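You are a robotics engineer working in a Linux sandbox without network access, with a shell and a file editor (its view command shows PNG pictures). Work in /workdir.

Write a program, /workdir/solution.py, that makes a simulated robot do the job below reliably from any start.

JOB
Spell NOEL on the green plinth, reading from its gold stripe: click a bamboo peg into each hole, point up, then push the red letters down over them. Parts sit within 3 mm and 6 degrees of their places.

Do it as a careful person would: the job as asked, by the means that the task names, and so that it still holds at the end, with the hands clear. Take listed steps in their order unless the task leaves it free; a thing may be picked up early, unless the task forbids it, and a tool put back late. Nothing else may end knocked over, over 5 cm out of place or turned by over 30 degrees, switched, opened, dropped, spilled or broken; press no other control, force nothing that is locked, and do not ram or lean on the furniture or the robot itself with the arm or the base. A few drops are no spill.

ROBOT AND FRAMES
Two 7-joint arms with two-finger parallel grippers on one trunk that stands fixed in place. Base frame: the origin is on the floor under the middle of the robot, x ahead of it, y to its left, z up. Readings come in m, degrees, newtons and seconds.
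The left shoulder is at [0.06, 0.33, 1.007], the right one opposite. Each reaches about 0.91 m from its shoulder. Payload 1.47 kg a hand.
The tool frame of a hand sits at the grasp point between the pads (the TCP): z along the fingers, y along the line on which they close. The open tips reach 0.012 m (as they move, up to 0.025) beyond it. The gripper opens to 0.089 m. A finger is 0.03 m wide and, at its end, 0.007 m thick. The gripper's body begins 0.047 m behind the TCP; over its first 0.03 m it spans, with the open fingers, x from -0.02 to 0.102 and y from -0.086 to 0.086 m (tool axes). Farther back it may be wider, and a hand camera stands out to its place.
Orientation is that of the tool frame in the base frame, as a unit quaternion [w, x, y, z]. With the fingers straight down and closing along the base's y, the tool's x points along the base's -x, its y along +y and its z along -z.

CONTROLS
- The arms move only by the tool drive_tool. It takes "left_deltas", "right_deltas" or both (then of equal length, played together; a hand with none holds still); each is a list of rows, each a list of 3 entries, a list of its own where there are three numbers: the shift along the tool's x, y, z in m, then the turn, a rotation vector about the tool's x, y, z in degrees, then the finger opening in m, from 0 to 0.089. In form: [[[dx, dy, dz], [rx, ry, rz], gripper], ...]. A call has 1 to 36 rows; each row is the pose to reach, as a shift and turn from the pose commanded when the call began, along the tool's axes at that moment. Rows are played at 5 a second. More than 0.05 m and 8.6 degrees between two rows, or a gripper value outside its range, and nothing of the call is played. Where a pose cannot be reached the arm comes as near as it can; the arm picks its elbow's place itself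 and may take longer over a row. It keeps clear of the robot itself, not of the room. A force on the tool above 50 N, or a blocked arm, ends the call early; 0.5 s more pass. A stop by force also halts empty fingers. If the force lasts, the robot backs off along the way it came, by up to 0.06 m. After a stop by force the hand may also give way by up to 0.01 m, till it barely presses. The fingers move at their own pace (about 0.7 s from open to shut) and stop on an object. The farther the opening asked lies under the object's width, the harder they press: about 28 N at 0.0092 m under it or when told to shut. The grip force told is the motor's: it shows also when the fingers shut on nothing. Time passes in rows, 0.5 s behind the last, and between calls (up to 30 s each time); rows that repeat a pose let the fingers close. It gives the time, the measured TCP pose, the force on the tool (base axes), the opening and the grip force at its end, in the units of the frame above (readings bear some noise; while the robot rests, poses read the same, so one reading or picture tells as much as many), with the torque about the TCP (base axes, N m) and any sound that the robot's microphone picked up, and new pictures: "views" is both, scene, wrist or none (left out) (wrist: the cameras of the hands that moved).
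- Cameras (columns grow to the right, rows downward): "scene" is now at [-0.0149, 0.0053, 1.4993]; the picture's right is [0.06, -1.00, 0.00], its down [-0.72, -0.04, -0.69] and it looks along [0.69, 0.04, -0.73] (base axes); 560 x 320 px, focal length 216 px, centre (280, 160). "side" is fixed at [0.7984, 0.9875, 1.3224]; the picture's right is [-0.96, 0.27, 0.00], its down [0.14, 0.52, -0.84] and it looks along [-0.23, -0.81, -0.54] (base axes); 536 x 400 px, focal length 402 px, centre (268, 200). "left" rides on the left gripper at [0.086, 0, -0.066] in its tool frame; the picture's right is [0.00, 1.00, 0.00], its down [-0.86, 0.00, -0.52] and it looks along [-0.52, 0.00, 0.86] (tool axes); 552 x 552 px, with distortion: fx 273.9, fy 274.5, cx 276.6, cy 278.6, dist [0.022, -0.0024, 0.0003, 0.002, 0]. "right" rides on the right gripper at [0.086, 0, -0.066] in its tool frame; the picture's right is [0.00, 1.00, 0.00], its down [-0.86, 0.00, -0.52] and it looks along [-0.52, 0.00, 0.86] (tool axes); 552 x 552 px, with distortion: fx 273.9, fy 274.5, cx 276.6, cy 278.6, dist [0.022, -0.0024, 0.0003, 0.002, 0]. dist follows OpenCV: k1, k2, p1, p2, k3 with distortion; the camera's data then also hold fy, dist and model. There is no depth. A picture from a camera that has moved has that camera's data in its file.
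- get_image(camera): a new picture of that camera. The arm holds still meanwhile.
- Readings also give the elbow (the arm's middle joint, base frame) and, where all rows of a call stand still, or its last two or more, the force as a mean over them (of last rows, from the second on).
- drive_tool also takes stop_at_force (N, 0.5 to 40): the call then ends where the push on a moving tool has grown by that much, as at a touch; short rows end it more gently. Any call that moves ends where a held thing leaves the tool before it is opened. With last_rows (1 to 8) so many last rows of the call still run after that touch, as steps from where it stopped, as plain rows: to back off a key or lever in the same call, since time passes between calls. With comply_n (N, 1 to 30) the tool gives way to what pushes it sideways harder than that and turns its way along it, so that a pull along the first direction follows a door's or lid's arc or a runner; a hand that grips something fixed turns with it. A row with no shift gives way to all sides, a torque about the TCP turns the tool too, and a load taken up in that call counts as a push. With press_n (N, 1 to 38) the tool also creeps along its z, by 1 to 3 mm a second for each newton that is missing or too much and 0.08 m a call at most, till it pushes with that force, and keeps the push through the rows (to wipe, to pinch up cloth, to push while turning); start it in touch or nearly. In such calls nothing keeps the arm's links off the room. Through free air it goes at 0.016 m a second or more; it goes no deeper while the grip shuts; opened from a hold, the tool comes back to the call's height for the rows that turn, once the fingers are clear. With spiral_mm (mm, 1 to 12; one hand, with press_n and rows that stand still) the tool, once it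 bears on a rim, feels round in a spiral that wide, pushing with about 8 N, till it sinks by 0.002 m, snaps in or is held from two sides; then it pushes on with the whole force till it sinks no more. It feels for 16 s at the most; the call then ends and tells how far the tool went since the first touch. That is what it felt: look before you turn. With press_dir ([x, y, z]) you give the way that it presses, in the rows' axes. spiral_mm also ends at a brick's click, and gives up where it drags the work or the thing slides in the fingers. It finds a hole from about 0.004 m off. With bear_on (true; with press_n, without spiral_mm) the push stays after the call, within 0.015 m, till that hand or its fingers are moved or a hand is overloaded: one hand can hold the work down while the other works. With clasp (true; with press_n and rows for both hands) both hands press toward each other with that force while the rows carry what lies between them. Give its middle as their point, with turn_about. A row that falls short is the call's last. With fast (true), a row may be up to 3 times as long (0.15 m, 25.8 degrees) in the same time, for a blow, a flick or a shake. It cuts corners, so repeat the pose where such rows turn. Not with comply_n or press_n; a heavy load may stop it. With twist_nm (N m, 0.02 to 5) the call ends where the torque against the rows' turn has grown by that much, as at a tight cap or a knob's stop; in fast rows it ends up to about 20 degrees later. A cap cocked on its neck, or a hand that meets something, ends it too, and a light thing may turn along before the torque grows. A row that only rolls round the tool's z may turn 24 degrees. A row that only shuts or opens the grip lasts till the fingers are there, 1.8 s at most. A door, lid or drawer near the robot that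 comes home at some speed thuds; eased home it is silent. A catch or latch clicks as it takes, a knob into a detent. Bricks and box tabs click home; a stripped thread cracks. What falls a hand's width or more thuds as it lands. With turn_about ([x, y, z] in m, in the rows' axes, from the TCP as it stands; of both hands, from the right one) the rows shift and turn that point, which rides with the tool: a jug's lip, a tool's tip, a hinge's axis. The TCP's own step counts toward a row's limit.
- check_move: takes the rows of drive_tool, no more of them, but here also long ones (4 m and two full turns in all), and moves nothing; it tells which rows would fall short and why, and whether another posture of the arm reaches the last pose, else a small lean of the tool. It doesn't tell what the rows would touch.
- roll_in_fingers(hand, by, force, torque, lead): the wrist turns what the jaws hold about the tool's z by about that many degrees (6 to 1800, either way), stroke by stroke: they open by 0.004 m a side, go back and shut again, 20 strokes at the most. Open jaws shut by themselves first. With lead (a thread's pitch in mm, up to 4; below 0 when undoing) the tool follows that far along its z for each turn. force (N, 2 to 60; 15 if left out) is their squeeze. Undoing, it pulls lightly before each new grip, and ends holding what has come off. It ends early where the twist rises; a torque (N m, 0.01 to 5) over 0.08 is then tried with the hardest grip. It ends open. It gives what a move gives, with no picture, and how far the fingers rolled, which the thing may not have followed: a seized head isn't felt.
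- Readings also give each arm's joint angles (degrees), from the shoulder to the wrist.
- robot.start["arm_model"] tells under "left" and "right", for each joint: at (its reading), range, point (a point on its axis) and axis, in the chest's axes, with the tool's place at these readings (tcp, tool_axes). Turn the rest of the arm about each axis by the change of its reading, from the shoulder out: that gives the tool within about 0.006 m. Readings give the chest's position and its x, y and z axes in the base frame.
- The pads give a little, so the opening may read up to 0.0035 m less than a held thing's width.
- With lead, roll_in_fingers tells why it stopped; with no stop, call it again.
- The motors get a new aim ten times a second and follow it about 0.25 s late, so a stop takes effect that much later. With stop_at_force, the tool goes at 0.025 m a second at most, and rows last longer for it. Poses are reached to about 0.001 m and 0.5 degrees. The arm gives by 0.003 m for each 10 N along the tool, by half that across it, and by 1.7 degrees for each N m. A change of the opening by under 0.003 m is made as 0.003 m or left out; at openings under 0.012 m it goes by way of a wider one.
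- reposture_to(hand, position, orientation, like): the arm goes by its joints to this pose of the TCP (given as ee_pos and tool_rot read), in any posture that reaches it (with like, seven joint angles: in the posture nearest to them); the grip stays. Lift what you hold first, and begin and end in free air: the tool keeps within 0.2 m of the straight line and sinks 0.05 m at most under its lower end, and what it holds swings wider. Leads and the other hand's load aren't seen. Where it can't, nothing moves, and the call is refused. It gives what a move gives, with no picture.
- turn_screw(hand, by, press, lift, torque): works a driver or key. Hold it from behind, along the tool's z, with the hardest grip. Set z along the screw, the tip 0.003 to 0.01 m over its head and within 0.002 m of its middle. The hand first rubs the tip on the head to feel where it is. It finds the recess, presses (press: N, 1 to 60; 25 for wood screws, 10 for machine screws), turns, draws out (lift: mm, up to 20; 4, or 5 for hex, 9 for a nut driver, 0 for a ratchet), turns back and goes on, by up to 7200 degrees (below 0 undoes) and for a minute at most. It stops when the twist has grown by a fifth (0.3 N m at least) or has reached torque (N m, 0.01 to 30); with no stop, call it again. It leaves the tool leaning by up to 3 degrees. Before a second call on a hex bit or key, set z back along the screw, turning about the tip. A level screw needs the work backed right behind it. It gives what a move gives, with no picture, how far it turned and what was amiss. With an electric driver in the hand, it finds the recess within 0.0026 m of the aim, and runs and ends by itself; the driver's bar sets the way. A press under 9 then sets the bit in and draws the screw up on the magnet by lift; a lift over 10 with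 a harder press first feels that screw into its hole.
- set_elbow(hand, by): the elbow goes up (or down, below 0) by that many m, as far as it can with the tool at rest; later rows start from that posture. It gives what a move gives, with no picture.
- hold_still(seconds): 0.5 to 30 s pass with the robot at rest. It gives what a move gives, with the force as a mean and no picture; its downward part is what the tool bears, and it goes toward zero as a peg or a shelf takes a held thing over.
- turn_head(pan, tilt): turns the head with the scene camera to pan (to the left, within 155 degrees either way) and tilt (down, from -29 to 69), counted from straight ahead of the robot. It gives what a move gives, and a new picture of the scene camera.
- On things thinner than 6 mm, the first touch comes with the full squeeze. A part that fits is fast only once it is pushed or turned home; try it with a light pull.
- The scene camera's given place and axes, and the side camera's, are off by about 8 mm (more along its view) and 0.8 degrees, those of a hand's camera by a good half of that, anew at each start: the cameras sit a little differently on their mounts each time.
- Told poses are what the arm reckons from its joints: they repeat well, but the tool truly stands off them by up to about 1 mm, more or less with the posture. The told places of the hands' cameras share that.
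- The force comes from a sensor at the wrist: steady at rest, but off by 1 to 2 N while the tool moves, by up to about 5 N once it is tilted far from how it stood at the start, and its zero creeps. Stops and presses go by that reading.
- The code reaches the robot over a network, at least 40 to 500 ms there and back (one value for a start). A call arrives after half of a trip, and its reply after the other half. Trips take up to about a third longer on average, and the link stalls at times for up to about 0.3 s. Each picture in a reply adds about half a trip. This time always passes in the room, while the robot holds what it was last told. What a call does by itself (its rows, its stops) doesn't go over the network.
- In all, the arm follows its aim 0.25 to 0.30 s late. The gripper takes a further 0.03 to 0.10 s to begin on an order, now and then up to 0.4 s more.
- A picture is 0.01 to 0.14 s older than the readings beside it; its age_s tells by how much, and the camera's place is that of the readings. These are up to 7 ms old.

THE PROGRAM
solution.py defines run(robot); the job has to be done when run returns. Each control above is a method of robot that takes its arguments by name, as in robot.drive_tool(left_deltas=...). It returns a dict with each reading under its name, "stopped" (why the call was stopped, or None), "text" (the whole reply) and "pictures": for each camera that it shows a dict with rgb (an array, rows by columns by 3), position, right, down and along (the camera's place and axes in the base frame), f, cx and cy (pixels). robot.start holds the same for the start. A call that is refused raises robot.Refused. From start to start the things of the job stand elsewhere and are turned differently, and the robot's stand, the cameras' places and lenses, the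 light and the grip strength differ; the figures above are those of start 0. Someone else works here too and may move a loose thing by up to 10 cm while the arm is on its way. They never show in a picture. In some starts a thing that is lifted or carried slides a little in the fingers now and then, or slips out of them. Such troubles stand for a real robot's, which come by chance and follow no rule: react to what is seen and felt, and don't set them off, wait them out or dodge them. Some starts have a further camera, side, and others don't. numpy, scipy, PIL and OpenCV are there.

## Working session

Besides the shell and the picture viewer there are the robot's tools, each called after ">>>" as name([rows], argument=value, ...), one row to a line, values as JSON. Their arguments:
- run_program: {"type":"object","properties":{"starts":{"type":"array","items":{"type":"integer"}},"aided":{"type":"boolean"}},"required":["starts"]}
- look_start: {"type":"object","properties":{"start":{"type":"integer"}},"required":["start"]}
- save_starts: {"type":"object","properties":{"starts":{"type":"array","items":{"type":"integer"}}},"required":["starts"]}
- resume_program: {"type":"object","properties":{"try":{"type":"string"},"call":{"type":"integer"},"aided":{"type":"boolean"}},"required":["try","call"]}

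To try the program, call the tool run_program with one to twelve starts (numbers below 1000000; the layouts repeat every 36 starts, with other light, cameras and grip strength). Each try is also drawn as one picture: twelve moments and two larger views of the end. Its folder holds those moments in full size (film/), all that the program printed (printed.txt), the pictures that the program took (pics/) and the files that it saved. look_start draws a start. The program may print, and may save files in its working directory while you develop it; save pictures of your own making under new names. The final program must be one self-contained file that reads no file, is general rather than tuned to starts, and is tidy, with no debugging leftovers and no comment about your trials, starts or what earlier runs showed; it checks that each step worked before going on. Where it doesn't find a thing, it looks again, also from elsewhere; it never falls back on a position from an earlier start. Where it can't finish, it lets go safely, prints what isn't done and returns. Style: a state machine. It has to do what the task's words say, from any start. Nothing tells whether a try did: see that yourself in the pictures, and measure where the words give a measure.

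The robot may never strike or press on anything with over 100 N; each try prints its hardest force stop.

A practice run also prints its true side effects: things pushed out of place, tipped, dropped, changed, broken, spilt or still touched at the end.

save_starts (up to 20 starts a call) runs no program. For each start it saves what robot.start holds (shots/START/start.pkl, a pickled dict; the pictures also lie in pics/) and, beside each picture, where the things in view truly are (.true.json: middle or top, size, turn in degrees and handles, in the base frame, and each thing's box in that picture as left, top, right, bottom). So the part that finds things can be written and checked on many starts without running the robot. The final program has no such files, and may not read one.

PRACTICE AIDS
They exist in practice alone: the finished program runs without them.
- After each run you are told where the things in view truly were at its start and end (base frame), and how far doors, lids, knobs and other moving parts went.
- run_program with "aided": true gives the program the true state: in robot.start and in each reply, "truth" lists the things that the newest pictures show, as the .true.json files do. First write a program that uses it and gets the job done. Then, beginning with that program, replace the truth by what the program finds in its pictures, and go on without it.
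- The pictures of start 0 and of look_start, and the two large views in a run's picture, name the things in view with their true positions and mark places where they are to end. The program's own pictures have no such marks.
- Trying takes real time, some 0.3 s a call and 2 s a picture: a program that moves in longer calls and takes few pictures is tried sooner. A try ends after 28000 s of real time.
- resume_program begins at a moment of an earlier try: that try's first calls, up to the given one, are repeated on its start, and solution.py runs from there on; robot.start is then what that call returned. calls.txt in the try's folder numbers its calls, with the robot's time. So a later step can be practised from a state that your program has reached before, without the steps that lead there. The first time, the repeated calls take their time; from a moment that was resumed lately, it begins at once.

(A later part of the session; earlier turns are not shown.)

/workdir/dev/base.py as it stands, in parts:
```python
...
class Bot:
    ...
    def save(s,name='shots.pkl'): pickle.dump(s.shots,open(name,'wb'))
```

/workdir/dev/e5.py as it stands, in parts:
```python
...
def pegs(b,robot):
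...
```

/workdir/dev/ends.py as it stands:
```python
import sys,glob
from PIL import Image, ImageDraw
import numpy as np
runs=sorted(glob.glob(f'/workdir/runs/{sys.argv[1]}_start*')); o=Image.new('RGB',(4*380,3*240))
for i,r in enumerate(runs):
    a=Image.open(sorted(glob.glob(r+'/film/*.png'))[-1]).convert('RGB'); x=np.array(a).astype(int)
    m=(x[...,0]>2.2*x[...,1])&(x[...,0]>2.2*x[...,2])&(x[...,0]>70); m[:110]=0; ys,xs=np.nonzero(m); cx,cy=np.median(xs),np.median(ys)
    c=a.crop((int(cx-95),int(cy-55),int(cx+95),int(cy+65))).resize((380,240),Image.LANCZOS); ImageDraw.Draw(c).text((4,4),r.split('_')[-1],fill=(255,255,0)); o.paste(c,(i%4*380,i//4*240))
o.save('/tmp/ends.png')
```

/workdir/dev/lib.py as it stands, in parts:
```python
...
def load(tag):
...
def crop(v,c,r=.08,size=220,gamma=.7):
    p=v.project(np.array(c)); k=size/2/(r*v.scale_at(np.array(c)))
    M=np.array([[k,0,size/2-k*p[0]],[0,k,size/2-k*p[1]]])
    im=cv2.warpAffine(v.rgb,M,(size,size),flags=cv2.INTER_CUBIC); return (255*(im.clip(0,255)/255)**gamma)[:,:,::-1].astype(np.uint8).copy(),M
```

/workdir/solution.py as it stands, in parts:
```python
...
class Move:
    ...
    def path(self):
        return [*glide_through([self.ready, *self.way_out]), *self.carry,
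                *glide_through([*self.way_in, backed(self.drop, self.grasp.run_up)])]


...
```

View /tmp/ends.png

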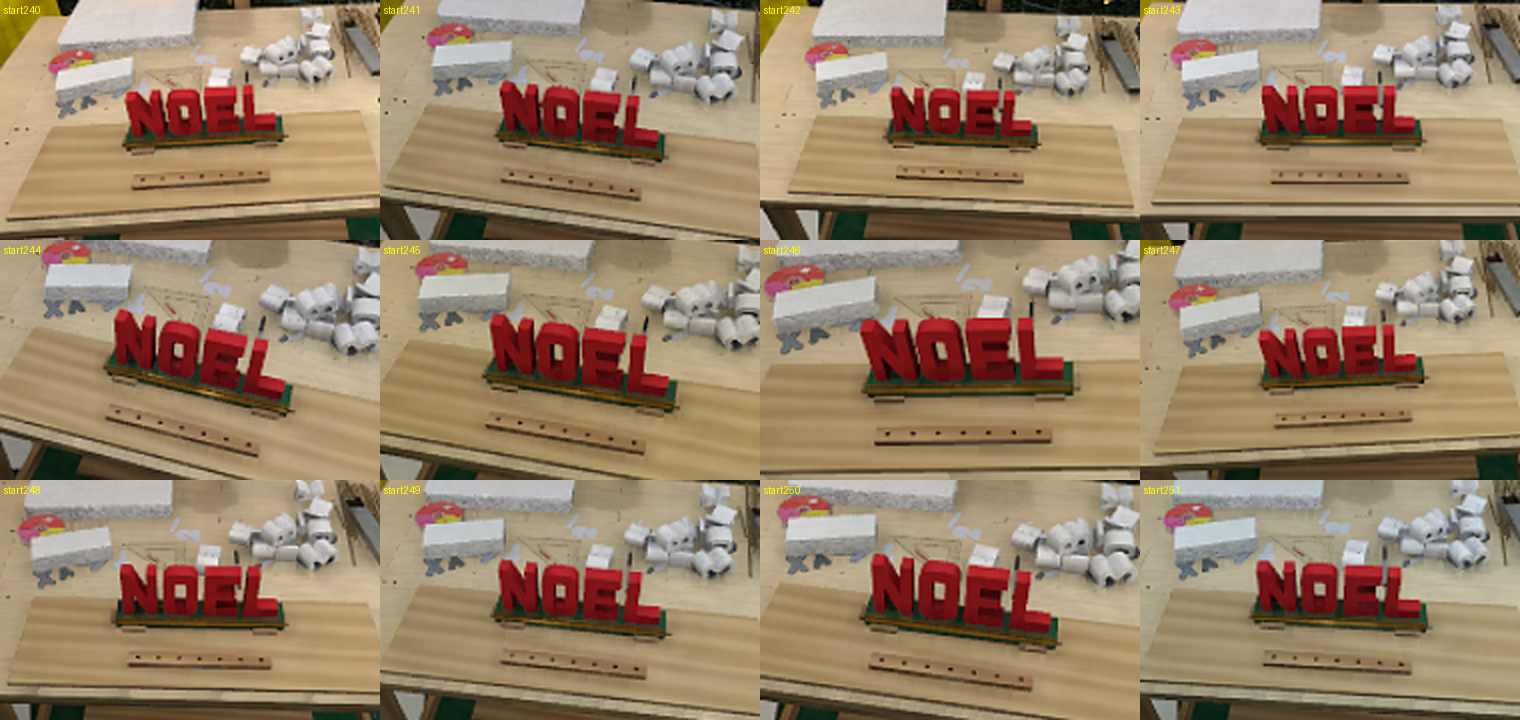

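>>> run_program(starts=[264,265,266,267,268,269,270,271,272,273,274,275], aided=false)

```text
start 264: the program ran to its end; ended at 647 s after 388 calls; force stops 0; side effects: none; picture: runs/044_start264/film.png
truly, at the start (base frame, m): tall letter n middle [0.614, -0.189, 0.807], turned -74.0 degrees; tall letter o middle [0.529, 0.145, 0.807], turned 76.0 degrees; tall letter e middle [0.747, -0.412, 0.755], turned -150.0 degrees; tall letter l middle [0.731, 0.308, 0.807], turned 95.0 degrees; bamboo peg middle [0.575, 0.15, 0.771], turned -90.0 degrees; bamboo peg middle [0.575, 0.11, 0.771], turned -90.0 degrees; bamboo peg middle [0.575, 0.07, 0.771], turned -90.0 degrees; bamboo peg middle [0.575, 0.03, 0.771], turned -90.0 degrees; bamboo peg middle [0.575, -0.01, 0.771], turned -90.0 degrees; bamboo peg middle [0.575, -0.05, 0.771], turned -90.0 degrees; bamboo peg middle [0.575, -0.09, 0.771], turned -90.0 degrees; sign kit board middle [0.635, 0.03, 0.752], turned -90.0 degrees; sign plinth middle [0.695, 0.03, 0.764], turned -90.0 degrees
truly, at the end (base frame, m): tall letter n middle [0.695, 0.152, 0.831], turned -90.0 degrees; tall letter o middle [0.696, 0.07, 0.831], turned 90.0 degrees; tall letter e middle [0.695, -0.012, 0.831], turned -90.0 degrees; tall letter l middle [0.696, -0.093, 0.831], turned -90.0 degrees; bamboo peg middle [0.695, 0.177, 0.776], turned -164.0 degrees; bamboo peg middle [0.695, 0.127, 0.776], turned -149.0 degrees; bamboo peg middle [0.695, 0.07, 0.776], turned -104.0 degrees; bamboo peg middle [0.695, 0.008, 0.776], turned -90.0 degrees; bamboo peg middle [0.695, -0.024, 0.776], turned -74.0 degrees; bamboo peg middle [0.696, -0.072, 0.776], turned -74.0 degrees; bamboo peg middle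 [0.696, -0.113, 0.776], turned -90.0 degrees
truly, parts that move: second pink pin box lid turns from 0 (shut) to 95 (open) degrees: -0 at the start, -0 to -0 on the way, -0 at the end
NOEL stands on its pegs.

start 265: the program ran to its end; ended at 921 s after 535 calls; force stops 0; side effects: none; picture: runs/044_start265/film.png
truly, at the start (base frame, m): tall letter n middle [0.685, -0.255, 0.755], turned 179.0 degrees; tall letter o middle [0.472, 0.297, 0.807], turned -74.0 degrees; tall letter e middle [0.581, -0.274, 0.775], turned 165.0 degrees; tall letter l middle [0.548, 0.414, 0.807], turned -23.0 degrees; bamboo peg middle [0.525, 0.3, 0.771], turned -90.0 degrees; bamboo peg middle [0.525, 0.26, 0.771], turned -90.0 degrees; bamboo peg middle [0.525, 0.22, 0.771], turned -90.0 degrees; bamboo peg middle [0.525, 0.18, 0.771], turned -90.0 degrees; bamboo peg middle [0.525, 0.14, 0.771], turned -90.0 degrees; bamboo peg middle [0.525, 0.1, 0.771], turned -90.0 degrees; bamboo peg middle [0.525, 0.06, 0.771], turned -90.0 degrees; sign kit board middle [0.585, 0.18, 0.752], turned -90.0 degrees; sign plinth middle [0.645, 0.18, 0.764], turned -90.0 degrees
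truly, at the end (base frame, m): tall letter n middle [0.645, 0.302, 0.831], turned -90.0 degrees; tall letter o middle [0.645, 0.22, 0.831], turned -90.0 degrees; tall letter e middle [0.645, 0.138, 0.831], turned -90.0 degrees; tall letter l middle [0.645, 0.056, 0.831], turned -90.0 degrees; bamboo peg middle [0.645, 0.327, 0.776], turned -90.0 degrees; bamboo peg middle [0.645, 0.277, 0.776], turned -88.0 degrees; bamboo peg middle [0.645, 0.22, 0.776], turned -99.0 degrees; bamboo peg middle [0.645, 0.158, 0.777], turned -89.0 degrees; bamboo peg middle [0.645, 0.126, 0.777], turned -89.0 degrees; bamboo peg middle [0.645, 0.078, 0.776], turned -89.0 degrees; bamboo peg middle [0.645, 0.037, 0.777], turned -90.0 degrees
CARRY: the left hand did not get there (stopped in row 7 (left hand): the held thing left the tool; the commanded pose is now the measured one)
CARRY: the left hand did not get there (stopped in row 8 (left hand): the held thing left the tool; the commanded pose is now the measured one)
GRIP: the fingers shut to 0 mm
NOEL stands on its pegs.

start 266: the program ran to its end; ended at 518 s after 327 calls; force stops 0; side effects: none; picture: runs/044_start266/film.png
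truly, at the start (base frame, m): tall letter n middle [0.546, -0.24, 0.807], turned 149.0 degrees; tall letter o middle [0.459, 0.292, 0.807], turned -11.0 degrees; tall letter e middle [0.527, -0.316, 0.807], turned -146.0 degrees; tall letter l middle [0.566, 0.222, 0.807], turned 117.0 degrees; bamboo peg middle [0.475, 0.1, 0.771], turned -90.0 degrees; bamboo peg middle [0.475, 0.06, 0.771], turned -90.0 degrees; bamboo peg middle [0.475, 0.02, 0.771], turned -90.0 degrees; bamboo peg middle [0.475, -0.02, 0.771], turned -90.0 degrees; bamboo peg middle [0.475, -0.06, 0.771], turned -90.0 degrees; bamboo peg middle [0.475, -0.1, 0.771], turned -90.0 degrees; bamboo peg middle [0.475, -0.14, 0.771], turned -90.0 degrees; foam number three middle [0.808, -0.305, 0.762], turned 114.0 degrees; foam second letter b middle [0.84, -0.208, 0.804], turned 124.0 degrees; round template middle [0.804, -0.288, 0.74], turned -90.0 degrees; sign kit board middle [0.535, -0.02, 0.752], turned -90.0 degrees; full stop template middle [0.783, -0.162, 0.74], turned -90.0 degrees
truly, at the end (base frame, m): tall letter n middle [0.594, 0.102, 0.831], turned -90.0 degrees; tall letter o middle [0.594, 0.02, 0.831], turned -90.0 degrees; tall letter e middle [0.595, -0.062, 0.831], turned -90.0 degrees; tall letter l middle [0.596, -0.144, 0.831], turned -90.0 degrees; bamboo peg middle [0.594, 0.127, 0.777], turned -75.0 degrees; bamboo peg middle [0.594, 0.077, 0.777], turned -90.0 degrees; bamboo peg middle [0.595, 0.02, 0.776], turned -88.0 degrees; bamboo peg middle [0.595, -0.042, 0.776], turned -90.0 degrees; bamboo peg middle [0.595, -0.074, 0.776], turned -88.0 degrees; bamboo peg middle [0.595, -0.122, 0.776], turned -89.0 degrees; bamboo peg middle [0.596, -0.163,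 0.776], turned -91.0 degrees
truly, parts that move: second pink pin box lid turns from 0 (shut) to 95 (open) degrees: -0 at the start, -0 to -0 on the way, -0 at the end
NOEL stands on its pegs.

start 267: the program ran to its end; ended at 694 s after 353 calls; force stops 0; side effects: none; picture: runs/044_start267/film.png
truly, at the start (base frame, m): tall letter n middle [0.577, -0.249, 0.807], turned 43.0 degrees; tall letter o middle [0.554, 0.368, 0.807], turned 127.0 degrees; tall letter e middle [0.68, -0.236, 0.807], turned -152.0 degrees; tall letter l middle [0.637, 0.269, 0.807], turned 39.0 degrees; bamboo peg middle [0.575, 0.15, 0.771], turned -90.0 degrees; bamboo peg middle [0.575, 0.11, 0.771], turned -90.0 degrees; bamboo peg middle [0.575, 0.07, 0.771], turned -90.0 degrees; bamboo peg middle [0.575, 0.03, 0.771], turned -90.0 degrees; bamboo peg middle [0.575, -0.01, 0.771], turned -90.0 degrees; bamboo peg middle [0.575, -0.05, 0.771], turned -90.0 degrees; bamboo peg middle [0.575, -0.09, 0.771], turned -90.0 degrees; sign kit board middle [0.635, 0.03, 0.752], turned -90.0 degrees; sign plinth middle [0.695, 0.03, 0.764], turned -90.0 degrees
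truly, at the end (base frame, m): tall letter n middle [0.696, 0.152, 0.831], turned -90.0 degrees; tall letter o middle [0.695, 0.07, 0.831], turned 90.0 degrees; tall letter e middle [0.695, -0.012, 0.831], turned -90.0 degrees; tall letter l middle [0.695, -0.094, 0.831], turned -90.0 degrees; bamboo peg middle [0.696, 0.177, 0.776], turned -88.0 degrees; bamboo peg middle [0.695, 0.127, 0.776], turned -87.0 degrees; bamboo peg middle [0.695, 0.07, 0.776], turned -87.0 degrees; bamboo peg middle [0.695, 0.008, 0.776], turned -87.0 degrees; bamboo peg middle [0.695, -0.024, 0.776], turned -89.0 degrees; bamboo peg middle [0.695, -0.072, 0.776], turned -69.0 degrees; bamboo peg middle [0.695, -0.113, 0.776], turned -93.0 degrees
truly, parts that move: second pink pin box lid turns from 0 (shut) to 95 (open) degrees: -0 at the start, -0 to -0 on the way, -0 at the end
The L has slid in the fingers.
NOEL stands on its pegs.

start 268: the program ran to its end; ended at 590 s after 375 calls; force stops 0; side effects: none; picture: runs/044_start268/film.png
truly, at the start (base frame, m): tall letter n middle [0.551, -0.051, 0.807], turned 95.0 degrees; tall letter o middle [0.573, 0.408, 0.807], turned -164.0 degrees; tall letter e middle [0.538, -0.164, 0.807], turned -5.0 degrees; tall letter l middle [0.53, 0.5, 0.807], turned -50.0 degrees; bamboo peg middle [0.525, 0.3, 0.771], turned -90.0 degrees; bamboo peg middle [0.525, 0.26, 0.771], turned -90.0 degrees; bamboo peg middle [0.525, 0.22, 0.771], turned -90.0 degrees; bamboo peg middle [0.525, 0.18, 0.771], turned -90.0 degrees; bamboo peg middle [0.525, 0.14, 0.771], turned -90.0 degrees; bamboo peg middle [0.525, 0.1, 0.771], turned -90.0 degrees; bamboo peg middle [0.525, 0.06, 0.771], turned -90.0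 degrees; sign kit board middle [0.585, 0.18, 0.752], turned -90.0 degrees; sign plinth middle [0.645, 0.18, 0.764], turned -90.0 degrees
truly, at the end (base frame, m): tall letter n middle [0.644, 0.304, 0.831], turned -90.0 degrees; tall letter o middle [0.644, 0.222, 0.831], turned -90.0 degrees; tall letter e middle [0.644, 0.14, 0.831], turned -90.0 degrees; tall letter l middle [0.644, 0.058, 0.831], turned -90.0 degrees; bamboo peg middle [0.645, 0.329, 0.776], turned -89.0 degrees; bamboo peg middle [0.645, 0.279, 0.776], turned -90.0 degrees; bamboo peg middle [0.644, 0.222, 0.777], turned -90.0 degrees; bamboo peg middle [0.644, 0.16, 0.776], turned -91.0 degrees; bamboo peg middle [0.644, 0.128, 0.776], turned -89.0 degrees; bamboo peg middle [0.644, 0.08, 0.776], turned -89.0 degrees; bamboo peg middle [0.644, 0.039, 0.776], turned -88.0 degrees
The O has been moved.
NOEL stands on its pegs.

start 269: the program ran to its end; ended at 571 s after 341 calls; force stops 0; side effects: none; picture: runs/044_start269/film.png
truly, at the start (base frame, m): tall letter n middle [0.554, -0.312, 0.807], turned 85.0 degrees; tall letter o middle [0.498, 0.28, 0.807], turned -172.0 degrees; tall letter e middle [0.697, -0.256, 0.807], turned -33.0 degrees; tall letter l middle [0.527, 0.383, 0.807], turned -110.0 degrees; bamboo peg middle [0.525, 0.15, 0.771], turned -90.0 degrees; bamboo peg middle [0.525, 0.11, 0.771], turned -90.0 degrees; bamboo peg middle [0.525, 0.07, 0.771], turned -90.0 degrees; bamboo peg middle [0.525, 0.03, 0.771], turned -90.0 degrees; bamboo peg middle [0.525, -0.01, 0.771], turned -90.0 degrees; bamboo peg middle [0.525, -0.05, 0.771], turned -90.0 degrees; bamboo peg middle [0.525, -0.09, 0.771], turned -90.0 degrees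; sign kit board middle [0.585, 0.03, 0.752], turned -90.0 degrees; sign plinth middle [0.645, 0.03, 0.764], turned -90.0 degrees
truly, at the end (base frame, m): tall letter n middle [0.646, 0.154, 0.831], turned -90.0 degrees; tall letter o middle [0.645, 0.072, 0.831], turned 90.0 degrees; tall letter e middle [0.645, -0.011, 0.831], turned -90.0 degrees; tall letter l middle [0.645, -0.092, 0.831], turned -90.0 degrees; bamboo peg middle [0.645, 0.179, 0.776], turned -87.0 degrees; bamboo peg middle [0.645, 0.129, 0.776], turned -90.0 degrees; bamboo peg middle [0.645, 0.072, 0.777], turned -89.0 degrees; bamboo peg middle [0.645, 0.01, 0.776], turned -89.0 degrees; bamboo peg middle [0.645, -0.022, 0.776], turned -87.0 degrees; bamboo peg middle [0.645, -0.07, 0.776], turned -90.0 degrees; bamboo peg middle [0.645, -0.111, 0.776], turned -91.0 degrees
truly, parts that move: second pink pin box lid turns from 0 (shut) to 95 (open) degrees: -0 at the start, -0 to -0 on the way, -0 at the end
NOEL stands on its pegs.

start 270: the program ran to its end; ended at 627 s after 332 calls; force stops 0; side effects: none; picture: runs/044_start270/film.png
truly, at the start (base frame, m): tall letter n middle [0.533, 0.055, 0.807], turned 86.0 degrees; tall letter o middle [0.498, 0.362, 0.807], turned -63.0 degrees; tall letter e middle [0.542, -0.182, 0.807], turned -20.0 degrees; tall letter l middle [0.588, 0.543, 0.807], turned -15.0 degrees; bamboo peg middle [0.475, 0.3, 0.771], turned -90.0 degrees; bamboo peg middle [0.475, 0.26, 0.771], turned -90.0 degrees; bamboo peg middle [0.475, 0.22, 0.771], turned -90.0 degrees; bamboo peg middle [0.475, 0.18, 0.771], turned -90.0 degrees; bamboo peg middle [0.475, 0.14, 0.771], turned -90.0 degrees; bamboo peg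 middle [0.475, 0.1, 0.771], turned -90.0 degrees; bamboo peg middle [0.475, 0.06, 0.771], turned -90.0 degrees; sign kit board middle [0.535, 0.18, 0.752], turned -90.0 degrees; sign plinth middle [0.595, 0.18, 0.764], turned -90.0 degrees; foam number three middle [0.808, -0.105, 0.762], turned 114.0 degrees
truly, at the end (base frame, m): tall letter n middle [0.595, 0.302, 0.831], turned -90.0 degrees; tall letter o middle [0.595, 0.221, 0.831], turned -90.0 degrees; tall letter e middle [0.595, 0.138, 0.831], turned -90.0 degrees; tall letter l middle [0.595, 0.056, 0.831], turned -90.0 degrees; bamboo peg middle [0.595, 0.22, 0.777], turned -88.0 degrees; bamboo peg middle [0.595, 0.158, 0.776], turned -90.0 degrees; bamboo peg middle [0.595, 0.126, 0.776], turned -28.0 degrees; bamboo peg middle [0.595, 0.078, 0.776], turned -148.0 degrees; bamboo peg middle [0.595, 0.037, 0.776], turned -92.0 degrees
truly, parts that move: first yellow pin box lid turns from 0 (shut) to 95 (open) degrees: -0 at the start, -0 to -0 on the way, -0 at the end; second pink pin box lid turns from 0 (shut) to 95 (open) degrees: -0 at the start, -0 to -0 on the way, -0 at the end
NOEL stands on its pegs.

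start 271: the program ran to its end; ended at 667 s after 388 calls; force stops 0; side effects: none; picture: runs/044_start271/film.png
truly, at the start (base frame, m): tall letter n middle [0.619, -0.156, 0.807], turned -117.0 degrees; tall letter o middle [0.578, 0.195, 0.807], turned 95.0 degrees; tall letter e middle [0.738, -0.23, 0.807], turned -106.0 degrees; tall letter l middle [0.755, 0.388, 0.807], turned 104.0 degrees; bamboo peg middle [0.625, 0.2, 0.771], turned -90.0 degrees; bamboo peg middle [0.625, 0.16, 0.771], turned -90.0 degrees; bamboo peg middle [0.625, 0.12, 0.771], turned -90.0 degrees; bamboo peg middle [0.625, 0.08, 0.771], turned -90.0 degrees; bamboo peg middle [0.625, 0.04, 0.771], turned -90.0 degrees; bamboo peg middle [0.625, 0.0, 0.771], turned -90.0 degrees; bamboo peg middle [0.625, -0.04, 0.771], turned -90.0 degrees
truly, at the end (base frame, m): tall letter n middle [0.745, 0.202, 0.831], turned -90.0 degrees; tall letter o middle [0.745, 0.12, 0.831], turned 89.0 degrees; tall letter e middle [0.745, 0.038, 0.831], turned -90.0 degrees; tall letter l middle [0.745, -0.044, 0.831], turned -90.0 degrees; bamboo peg middle [0.745, 0.227, 0.776], turned -14.0 degrees; bamboo peg middle [0.745, 0.177, 0.777], turned 2.0 degrees; bamboo peg middle [0.745, 0.12, 0.776], turned -122.0 degrees; bamboo peg middle [0.745, 0.058, 0.777], turned -87.0 degrees; bamboo peg middle [0.745, 0.026, 0.777], turned -55.0 degrees; bamboo peg middle [0.745, -0.022, 0.776], turned -96.0 degrees; bamboo peg middle [0.745, -0.063, 0.776], turned -94.0 degrees
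NOEL stands on its pegs.

start 272: the program ran to its end; ended at 663 s after 346 calls; force stops 0; side effects: none; picture: runs/044_start272/film.png
truly, at the start (base frame, m): tall letter n middle [0.544, -0.188, 0.807], turned 10.0 degrees; tall letter o middle [0.488, 0.295, 0.807], turned -32.0 degrees; tall letter e middle [0.469, -0.268, 0.807], turned 97.0 degrees; tall letter l middle [0.633, 0.27, 0.807], turned 152.0 degrees; bamboo peg middle [0.475, 0.15, 0.771], turned -90.0 degrees; bamboo peg middle [0.475, 0.11, 0.771], turned -90.0 degrees; bamboo peg middle [0.475, 0.07, 0.771], turned -90.0 degrees; bamboo peg middle [0.475, 0.03, 0.771], turned -90.0 degrees; bamboo peg middle [0.475, -0.01, 0.771], turned -90.0 degrees; bamboo peg middle [0.475, -0.05, 0.771], turned -90.0 degrees; bamboo peg middle [0.475, -0.09, 0.771], turned -90.0 degrees; sign kit board middle [0.535, 0.03, 0.752], turned -90.0 degrees; sign plinth middle [0.595, 0.03, 0.764], turned -90.0 degrees
truly, at the end (base frame, m): tall letter n middle [0.596, 0.153, 0.831], turned -90.0 degrees; tall letter o middle [0.595, 0.07, 0.831], turned -90.0 degrees; tall letter e middle [0.595, -0.012, 0.831], turned -90.0 degrees; tall letter l middle [0.594, -0.093, 0.831], turned -90.0 degrees; bamboo peg middle [0.595, 0.177, 0.776], turned -89.0 degrees; bamboo peg middle [0.595, 0.127, 0.776], turned -89.0 degrees; bamboo peg middle [0.595, 0.07, 0.776], turned -88.0 degrees; bamboo peg middle [0.595, 0.008, 0.777], turned -89.0 degrees; bamboo peg middle [0.595, -0.024, 0.777], turned -90.0 degrees; bamboo peg middle [0.594, -0.072, 0.776], turned -85.0 degrees; bamboo peg middle [0.594, -0.113, 0.776], turned -91.0 degrees
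CARRY: the left hand did not get there (stopped in row 8 (left hand): the held thing left the tool; the commanded pose is now the measured one)
NOEL stands on its pegs.

start 273: the program ran to its end; ended at 727 s after 427 calls; force stops 0; side effects: none; picture: runs/044_start273/film.png
truly, at the start (base frame, m): tall letter n middle [0.705, -0.284, 0.807], turned -98.0 degrees; tall letter o middle [0.641, 0.247, 0.807], turned 56.0 degrees; tall letter e middle [0.721, -0.096, 0.807], turned 89.0 degrees; tall letter l middle [0.712, 0.309, 0.807], turned -79.0 degrees; bamboo peg middle [0.675, 0.15, 0.771], turned -90.0 degrees; bamboo peg middle [0.675, 0.11, 0.771], turned -90.0 degrees; bamboo peg middle [0.675, 0.07, 0.771], turned -90.0 degrees; bamboo peg middle [0.675, 0.03, 0.771], turned -90.0 degrees; bamboo peg middle [0.675, -0.01, 0.771], turned -90.0 degrees; bamboo peg middle [0.675, -0.05, 0.771], turned -90.0 degrees; bamboo peg middle [0.675, -0.09, 0.771], turned -90.0 degrees
truly, at the end (base frame, m): tall letter n middle [0.795, 0.152, 0.831], turned -90.0 degrees; tall letter o middle [0.795, 0.071, 0.831], turned -89.0 degrees; tall letter e middle [0.795, -0.012, 0.831], turned -90.0 degrees; tall letter l middle [0.795, -0.094, 0.831], turned -90.0 degrees; bamboo peg middle [0.795, 0.177, 0.776], turned -118.0 degrees; bamboo peg middle [0.795, 0.127, 0.776], turned -87.0 degrees; bamboo peg middle [0.795, 0.07, 0.776], turned -90.0 degrees; bamboo peg middle [0.795, 0.008, 0.776], turned -88.0 degrees; bamboo peg middle [0.795, -0.024, 0.777], turned -88.0 degrees; bamboo peg middle [0.795, -0.072, 0.776], turned -99.0 degrees; bamboo peg middle [0.795, -0.113, 0.776], turned -80.0 degrees
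The E has slid in the fingers.
NOEL stands on its pegs.

start 274: the program ran to its end; ended at 629 s after 378 calls; force stops 0; side effects: none; picture: runs/044_start274/film.png
truly, at the start (base frame, m): tall letter n middle [0.705, -0.118, 0.807], turned -150.0 degrees; tall letter o middle [0.836, 0.331, 0.756], turned 84.0 degrees; tall letter e middle [0.61, -0.202, 0.807], turned -99.0 degrees; tall letter l middle [0.537, 0.436, 0.807], turned -99.0 degrees; bamboo peg middle [0.575, 0.25, 0.771], turned -90.0 degrees; bamboo peg middle [0.575, 0.21, 0.771], turned -90.0 degrees; bamboo peg middle [0.575, 0.17, 0.771], turned -90.0 degrees; bamboo peg middle [0.575, 0.13, 0.771], turned -90.0 degrees; bamboo peg middle [0.575, 0.09, 0.771], turned -90.0 degrees; bamboo peg middle [0.575, 0.05, 0.771], turned -90.0 degrees; bamboo peg middle [0.575, 0.01, 0.771], turned -90.0 degrees; sign kit board middle [0.635, 0.13, 0.752], turned -90.0 degrees; sign plinth middle [0.695, 0.13, 0.764], turned -90.0 degrees
truly, at the end (base frame, m): tall letter n middle [0.694, 0.254, 0.831], turned -90.0 degrees; tall letter o middle [0.694, 0.172, 0.831], turned 90.0 degrees; tall letter e middle [0.695, 0.09, 0.831], turned -90.0 degrees; tall letter l middle [0.695, 0.008, 0.831], turned -90.0 degrees; bamboo peg middle [0.694, 0.279, 0.776], turned -89.0 degrees; bamboo peg middle [0.694, 0.229, 0.776], turned -90.0 degrees; bamboo peg middle [0.695, 0.172, 0.777], turned -90.0 degrees; bamboo peg middle [0.695, 0.11, 0.776], turned -90.0 degrees; bamboo peg middle [0.695, 0.078, 0.776], turned -89.0 degrees; bamboo peg middle [0.695, 0.03, 0.776], turned -87.0 degrees; bamboo peg middle [0.695, -0.011, 0.776], turned -87.0 degrees
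truly, parts that move: second yellow pin box lid turns from 0 (shut) to 95 (open) degrees: -0 at the start, -0 to -0 on the way, -0 at the end
CARRY: the left hand did not get there (stopped in row 11 (left hand): the held thing left the tool; the commanded pose is now the measured one)
NOEL stands on its pegs.

start 275: the program ran to its end; ended at 584 s after 345 calls; force stops 0; side effects: none; picture: runs/044_start275/film.png
truly, at the start (base frame, m): tall letter n middle [0.471, -0.3, 0.807], turned -105.0 degrees; tall letter o middle [0.572, 0.142, 0.807], turned 78.0 degrees; tall letter e middle [0.663, -0.279, 0.807], turned 112.0 degrees; tall letter l middle [0.67, 0.242, 0.807], turned 54.0 degrees; bamboo peg middle [0.525, 0.1, 0.771], turned -90.0 degrees; bamboo peg middle [0.525, 0.06, 0.771], turned -90.0 degrees; bamboo peg middle [0.525, 0.02, 0.771], turned -90.0 degrees; bamboo peg middle [0.525, -0.02, 0.771], turned -90.0 degrees; bamboo peg middle [0.525, -0.06, 0.771], turned -90.0 degrees; bamboo peg middle [0.525, -0.1, 0.771], turned -90.0 degrees; bamboo peg middle [0.525, -0.14, 0.771], turned -90.0 degrees; sign kit board middle [0.585, -0.02, 0.752], turned -90.0 degrees; foam number three middle [0.858, -0.305, 0.762], turned 114.0 degrees; sign plinth middle [0.645, -0.02, 0.764], turned -90.0 degrees; round template middle [0.854, -0.288, 0.74], turned -90.0 degrees; foam second letter b middle [0.89, -0.208, 0.804], turned 124.0 degrees
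truly, at the end (base frame, m): tall letter n middle [0.646, 0.102, 0.831], turned -90.0 degrees; tall letter o middle [0.645, 0.02, 0.831], turned 90.0 degrees; tall letter e middle [0.645, -0.062, 0.831], turned -90.0 degrees; tall letter l middle [0.645, -0.145, 0.831], turned -90.0 degrees; bamboo peg middle [0.645, 0.127, 0.776], turned -13.0 degrees; bamboo peg middle [0.645, 0.077, 0.776], turned -89.0 degrees; bamboo peg middle [0.645, 0.02, 0.776], turned -91.0 degrees; bamboo peg middle [0.645, -0.042, 0.776], turned -90.0 degrees; bamboo peg middle [0.645, -0.074, 0.776], turned -90.0 degrees; bamboo peg middle [0.645, -0.122, 0.776], turned -92.0 degrees; bamboo peg middle [0.645, -0.163, 0.776], turned -121.0 degrees
truly, parts that move: second pink pin box lid turns from 0 (shut) to 95 (open) degrees: -0 at the start, -0 to -0 on the way, -0 at the end
NOEL stands on its pegs.
```

```bash
cd /workdir; cmp solution.py backup/final_v2.py && cmp solution.py runs/044_start273/solution.py && echo same; python3 dev/ends.py 044; python3 - <<'E'
import glob,json,os
from PIL import Image, ImageDraw
import numpy as np
L=[('043',242),('044',270),('044',265),('044',272),('044',274)]
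o=Image.new('RGB',(5*330,2*330))
for i,(b,s) in enumerate(L):
    fs=sorted(f for f in glob.glob(f'runs/{b}_start{s}/pics/*.json') if not os.path.basename(f).startswith('000'))
    J=[json.load(open(f)) for f in fs]
    # the peg inspection: a left and then a right picture, both low and looking ahead at the plinth
    k=next(k for k in range(26,len(fs)-1) if 'left' in fs[k] and 'right' in fs[k+1] and all(.86<J[m]['position'][2]<.99 and J[m]['along'][0]>.55 for m in (k,k+1)))
    for r,m in enumerate((k,k+1)):
        a=Image.open(fs[m][:-4]+'png').convert('RGB').crop((56,20,496,460))
        up=np.array([J[m]['right'][2],J[m]['down'][2]]); a=a.rotate(np.degrees(np.arctan2(up[0],-up[1])),Image.BICUBIC).resize((330,330),Image.LANCZOS)
        ImageDraw.Draw(a).text((4,4),f'{s} {os.path.basename(fs[m])[:-5]}',fill=(255,255,0)); o.paste(a,(i*330,r*330))
o.save('/tmp/pegs.png')
E
```

```text
same
```

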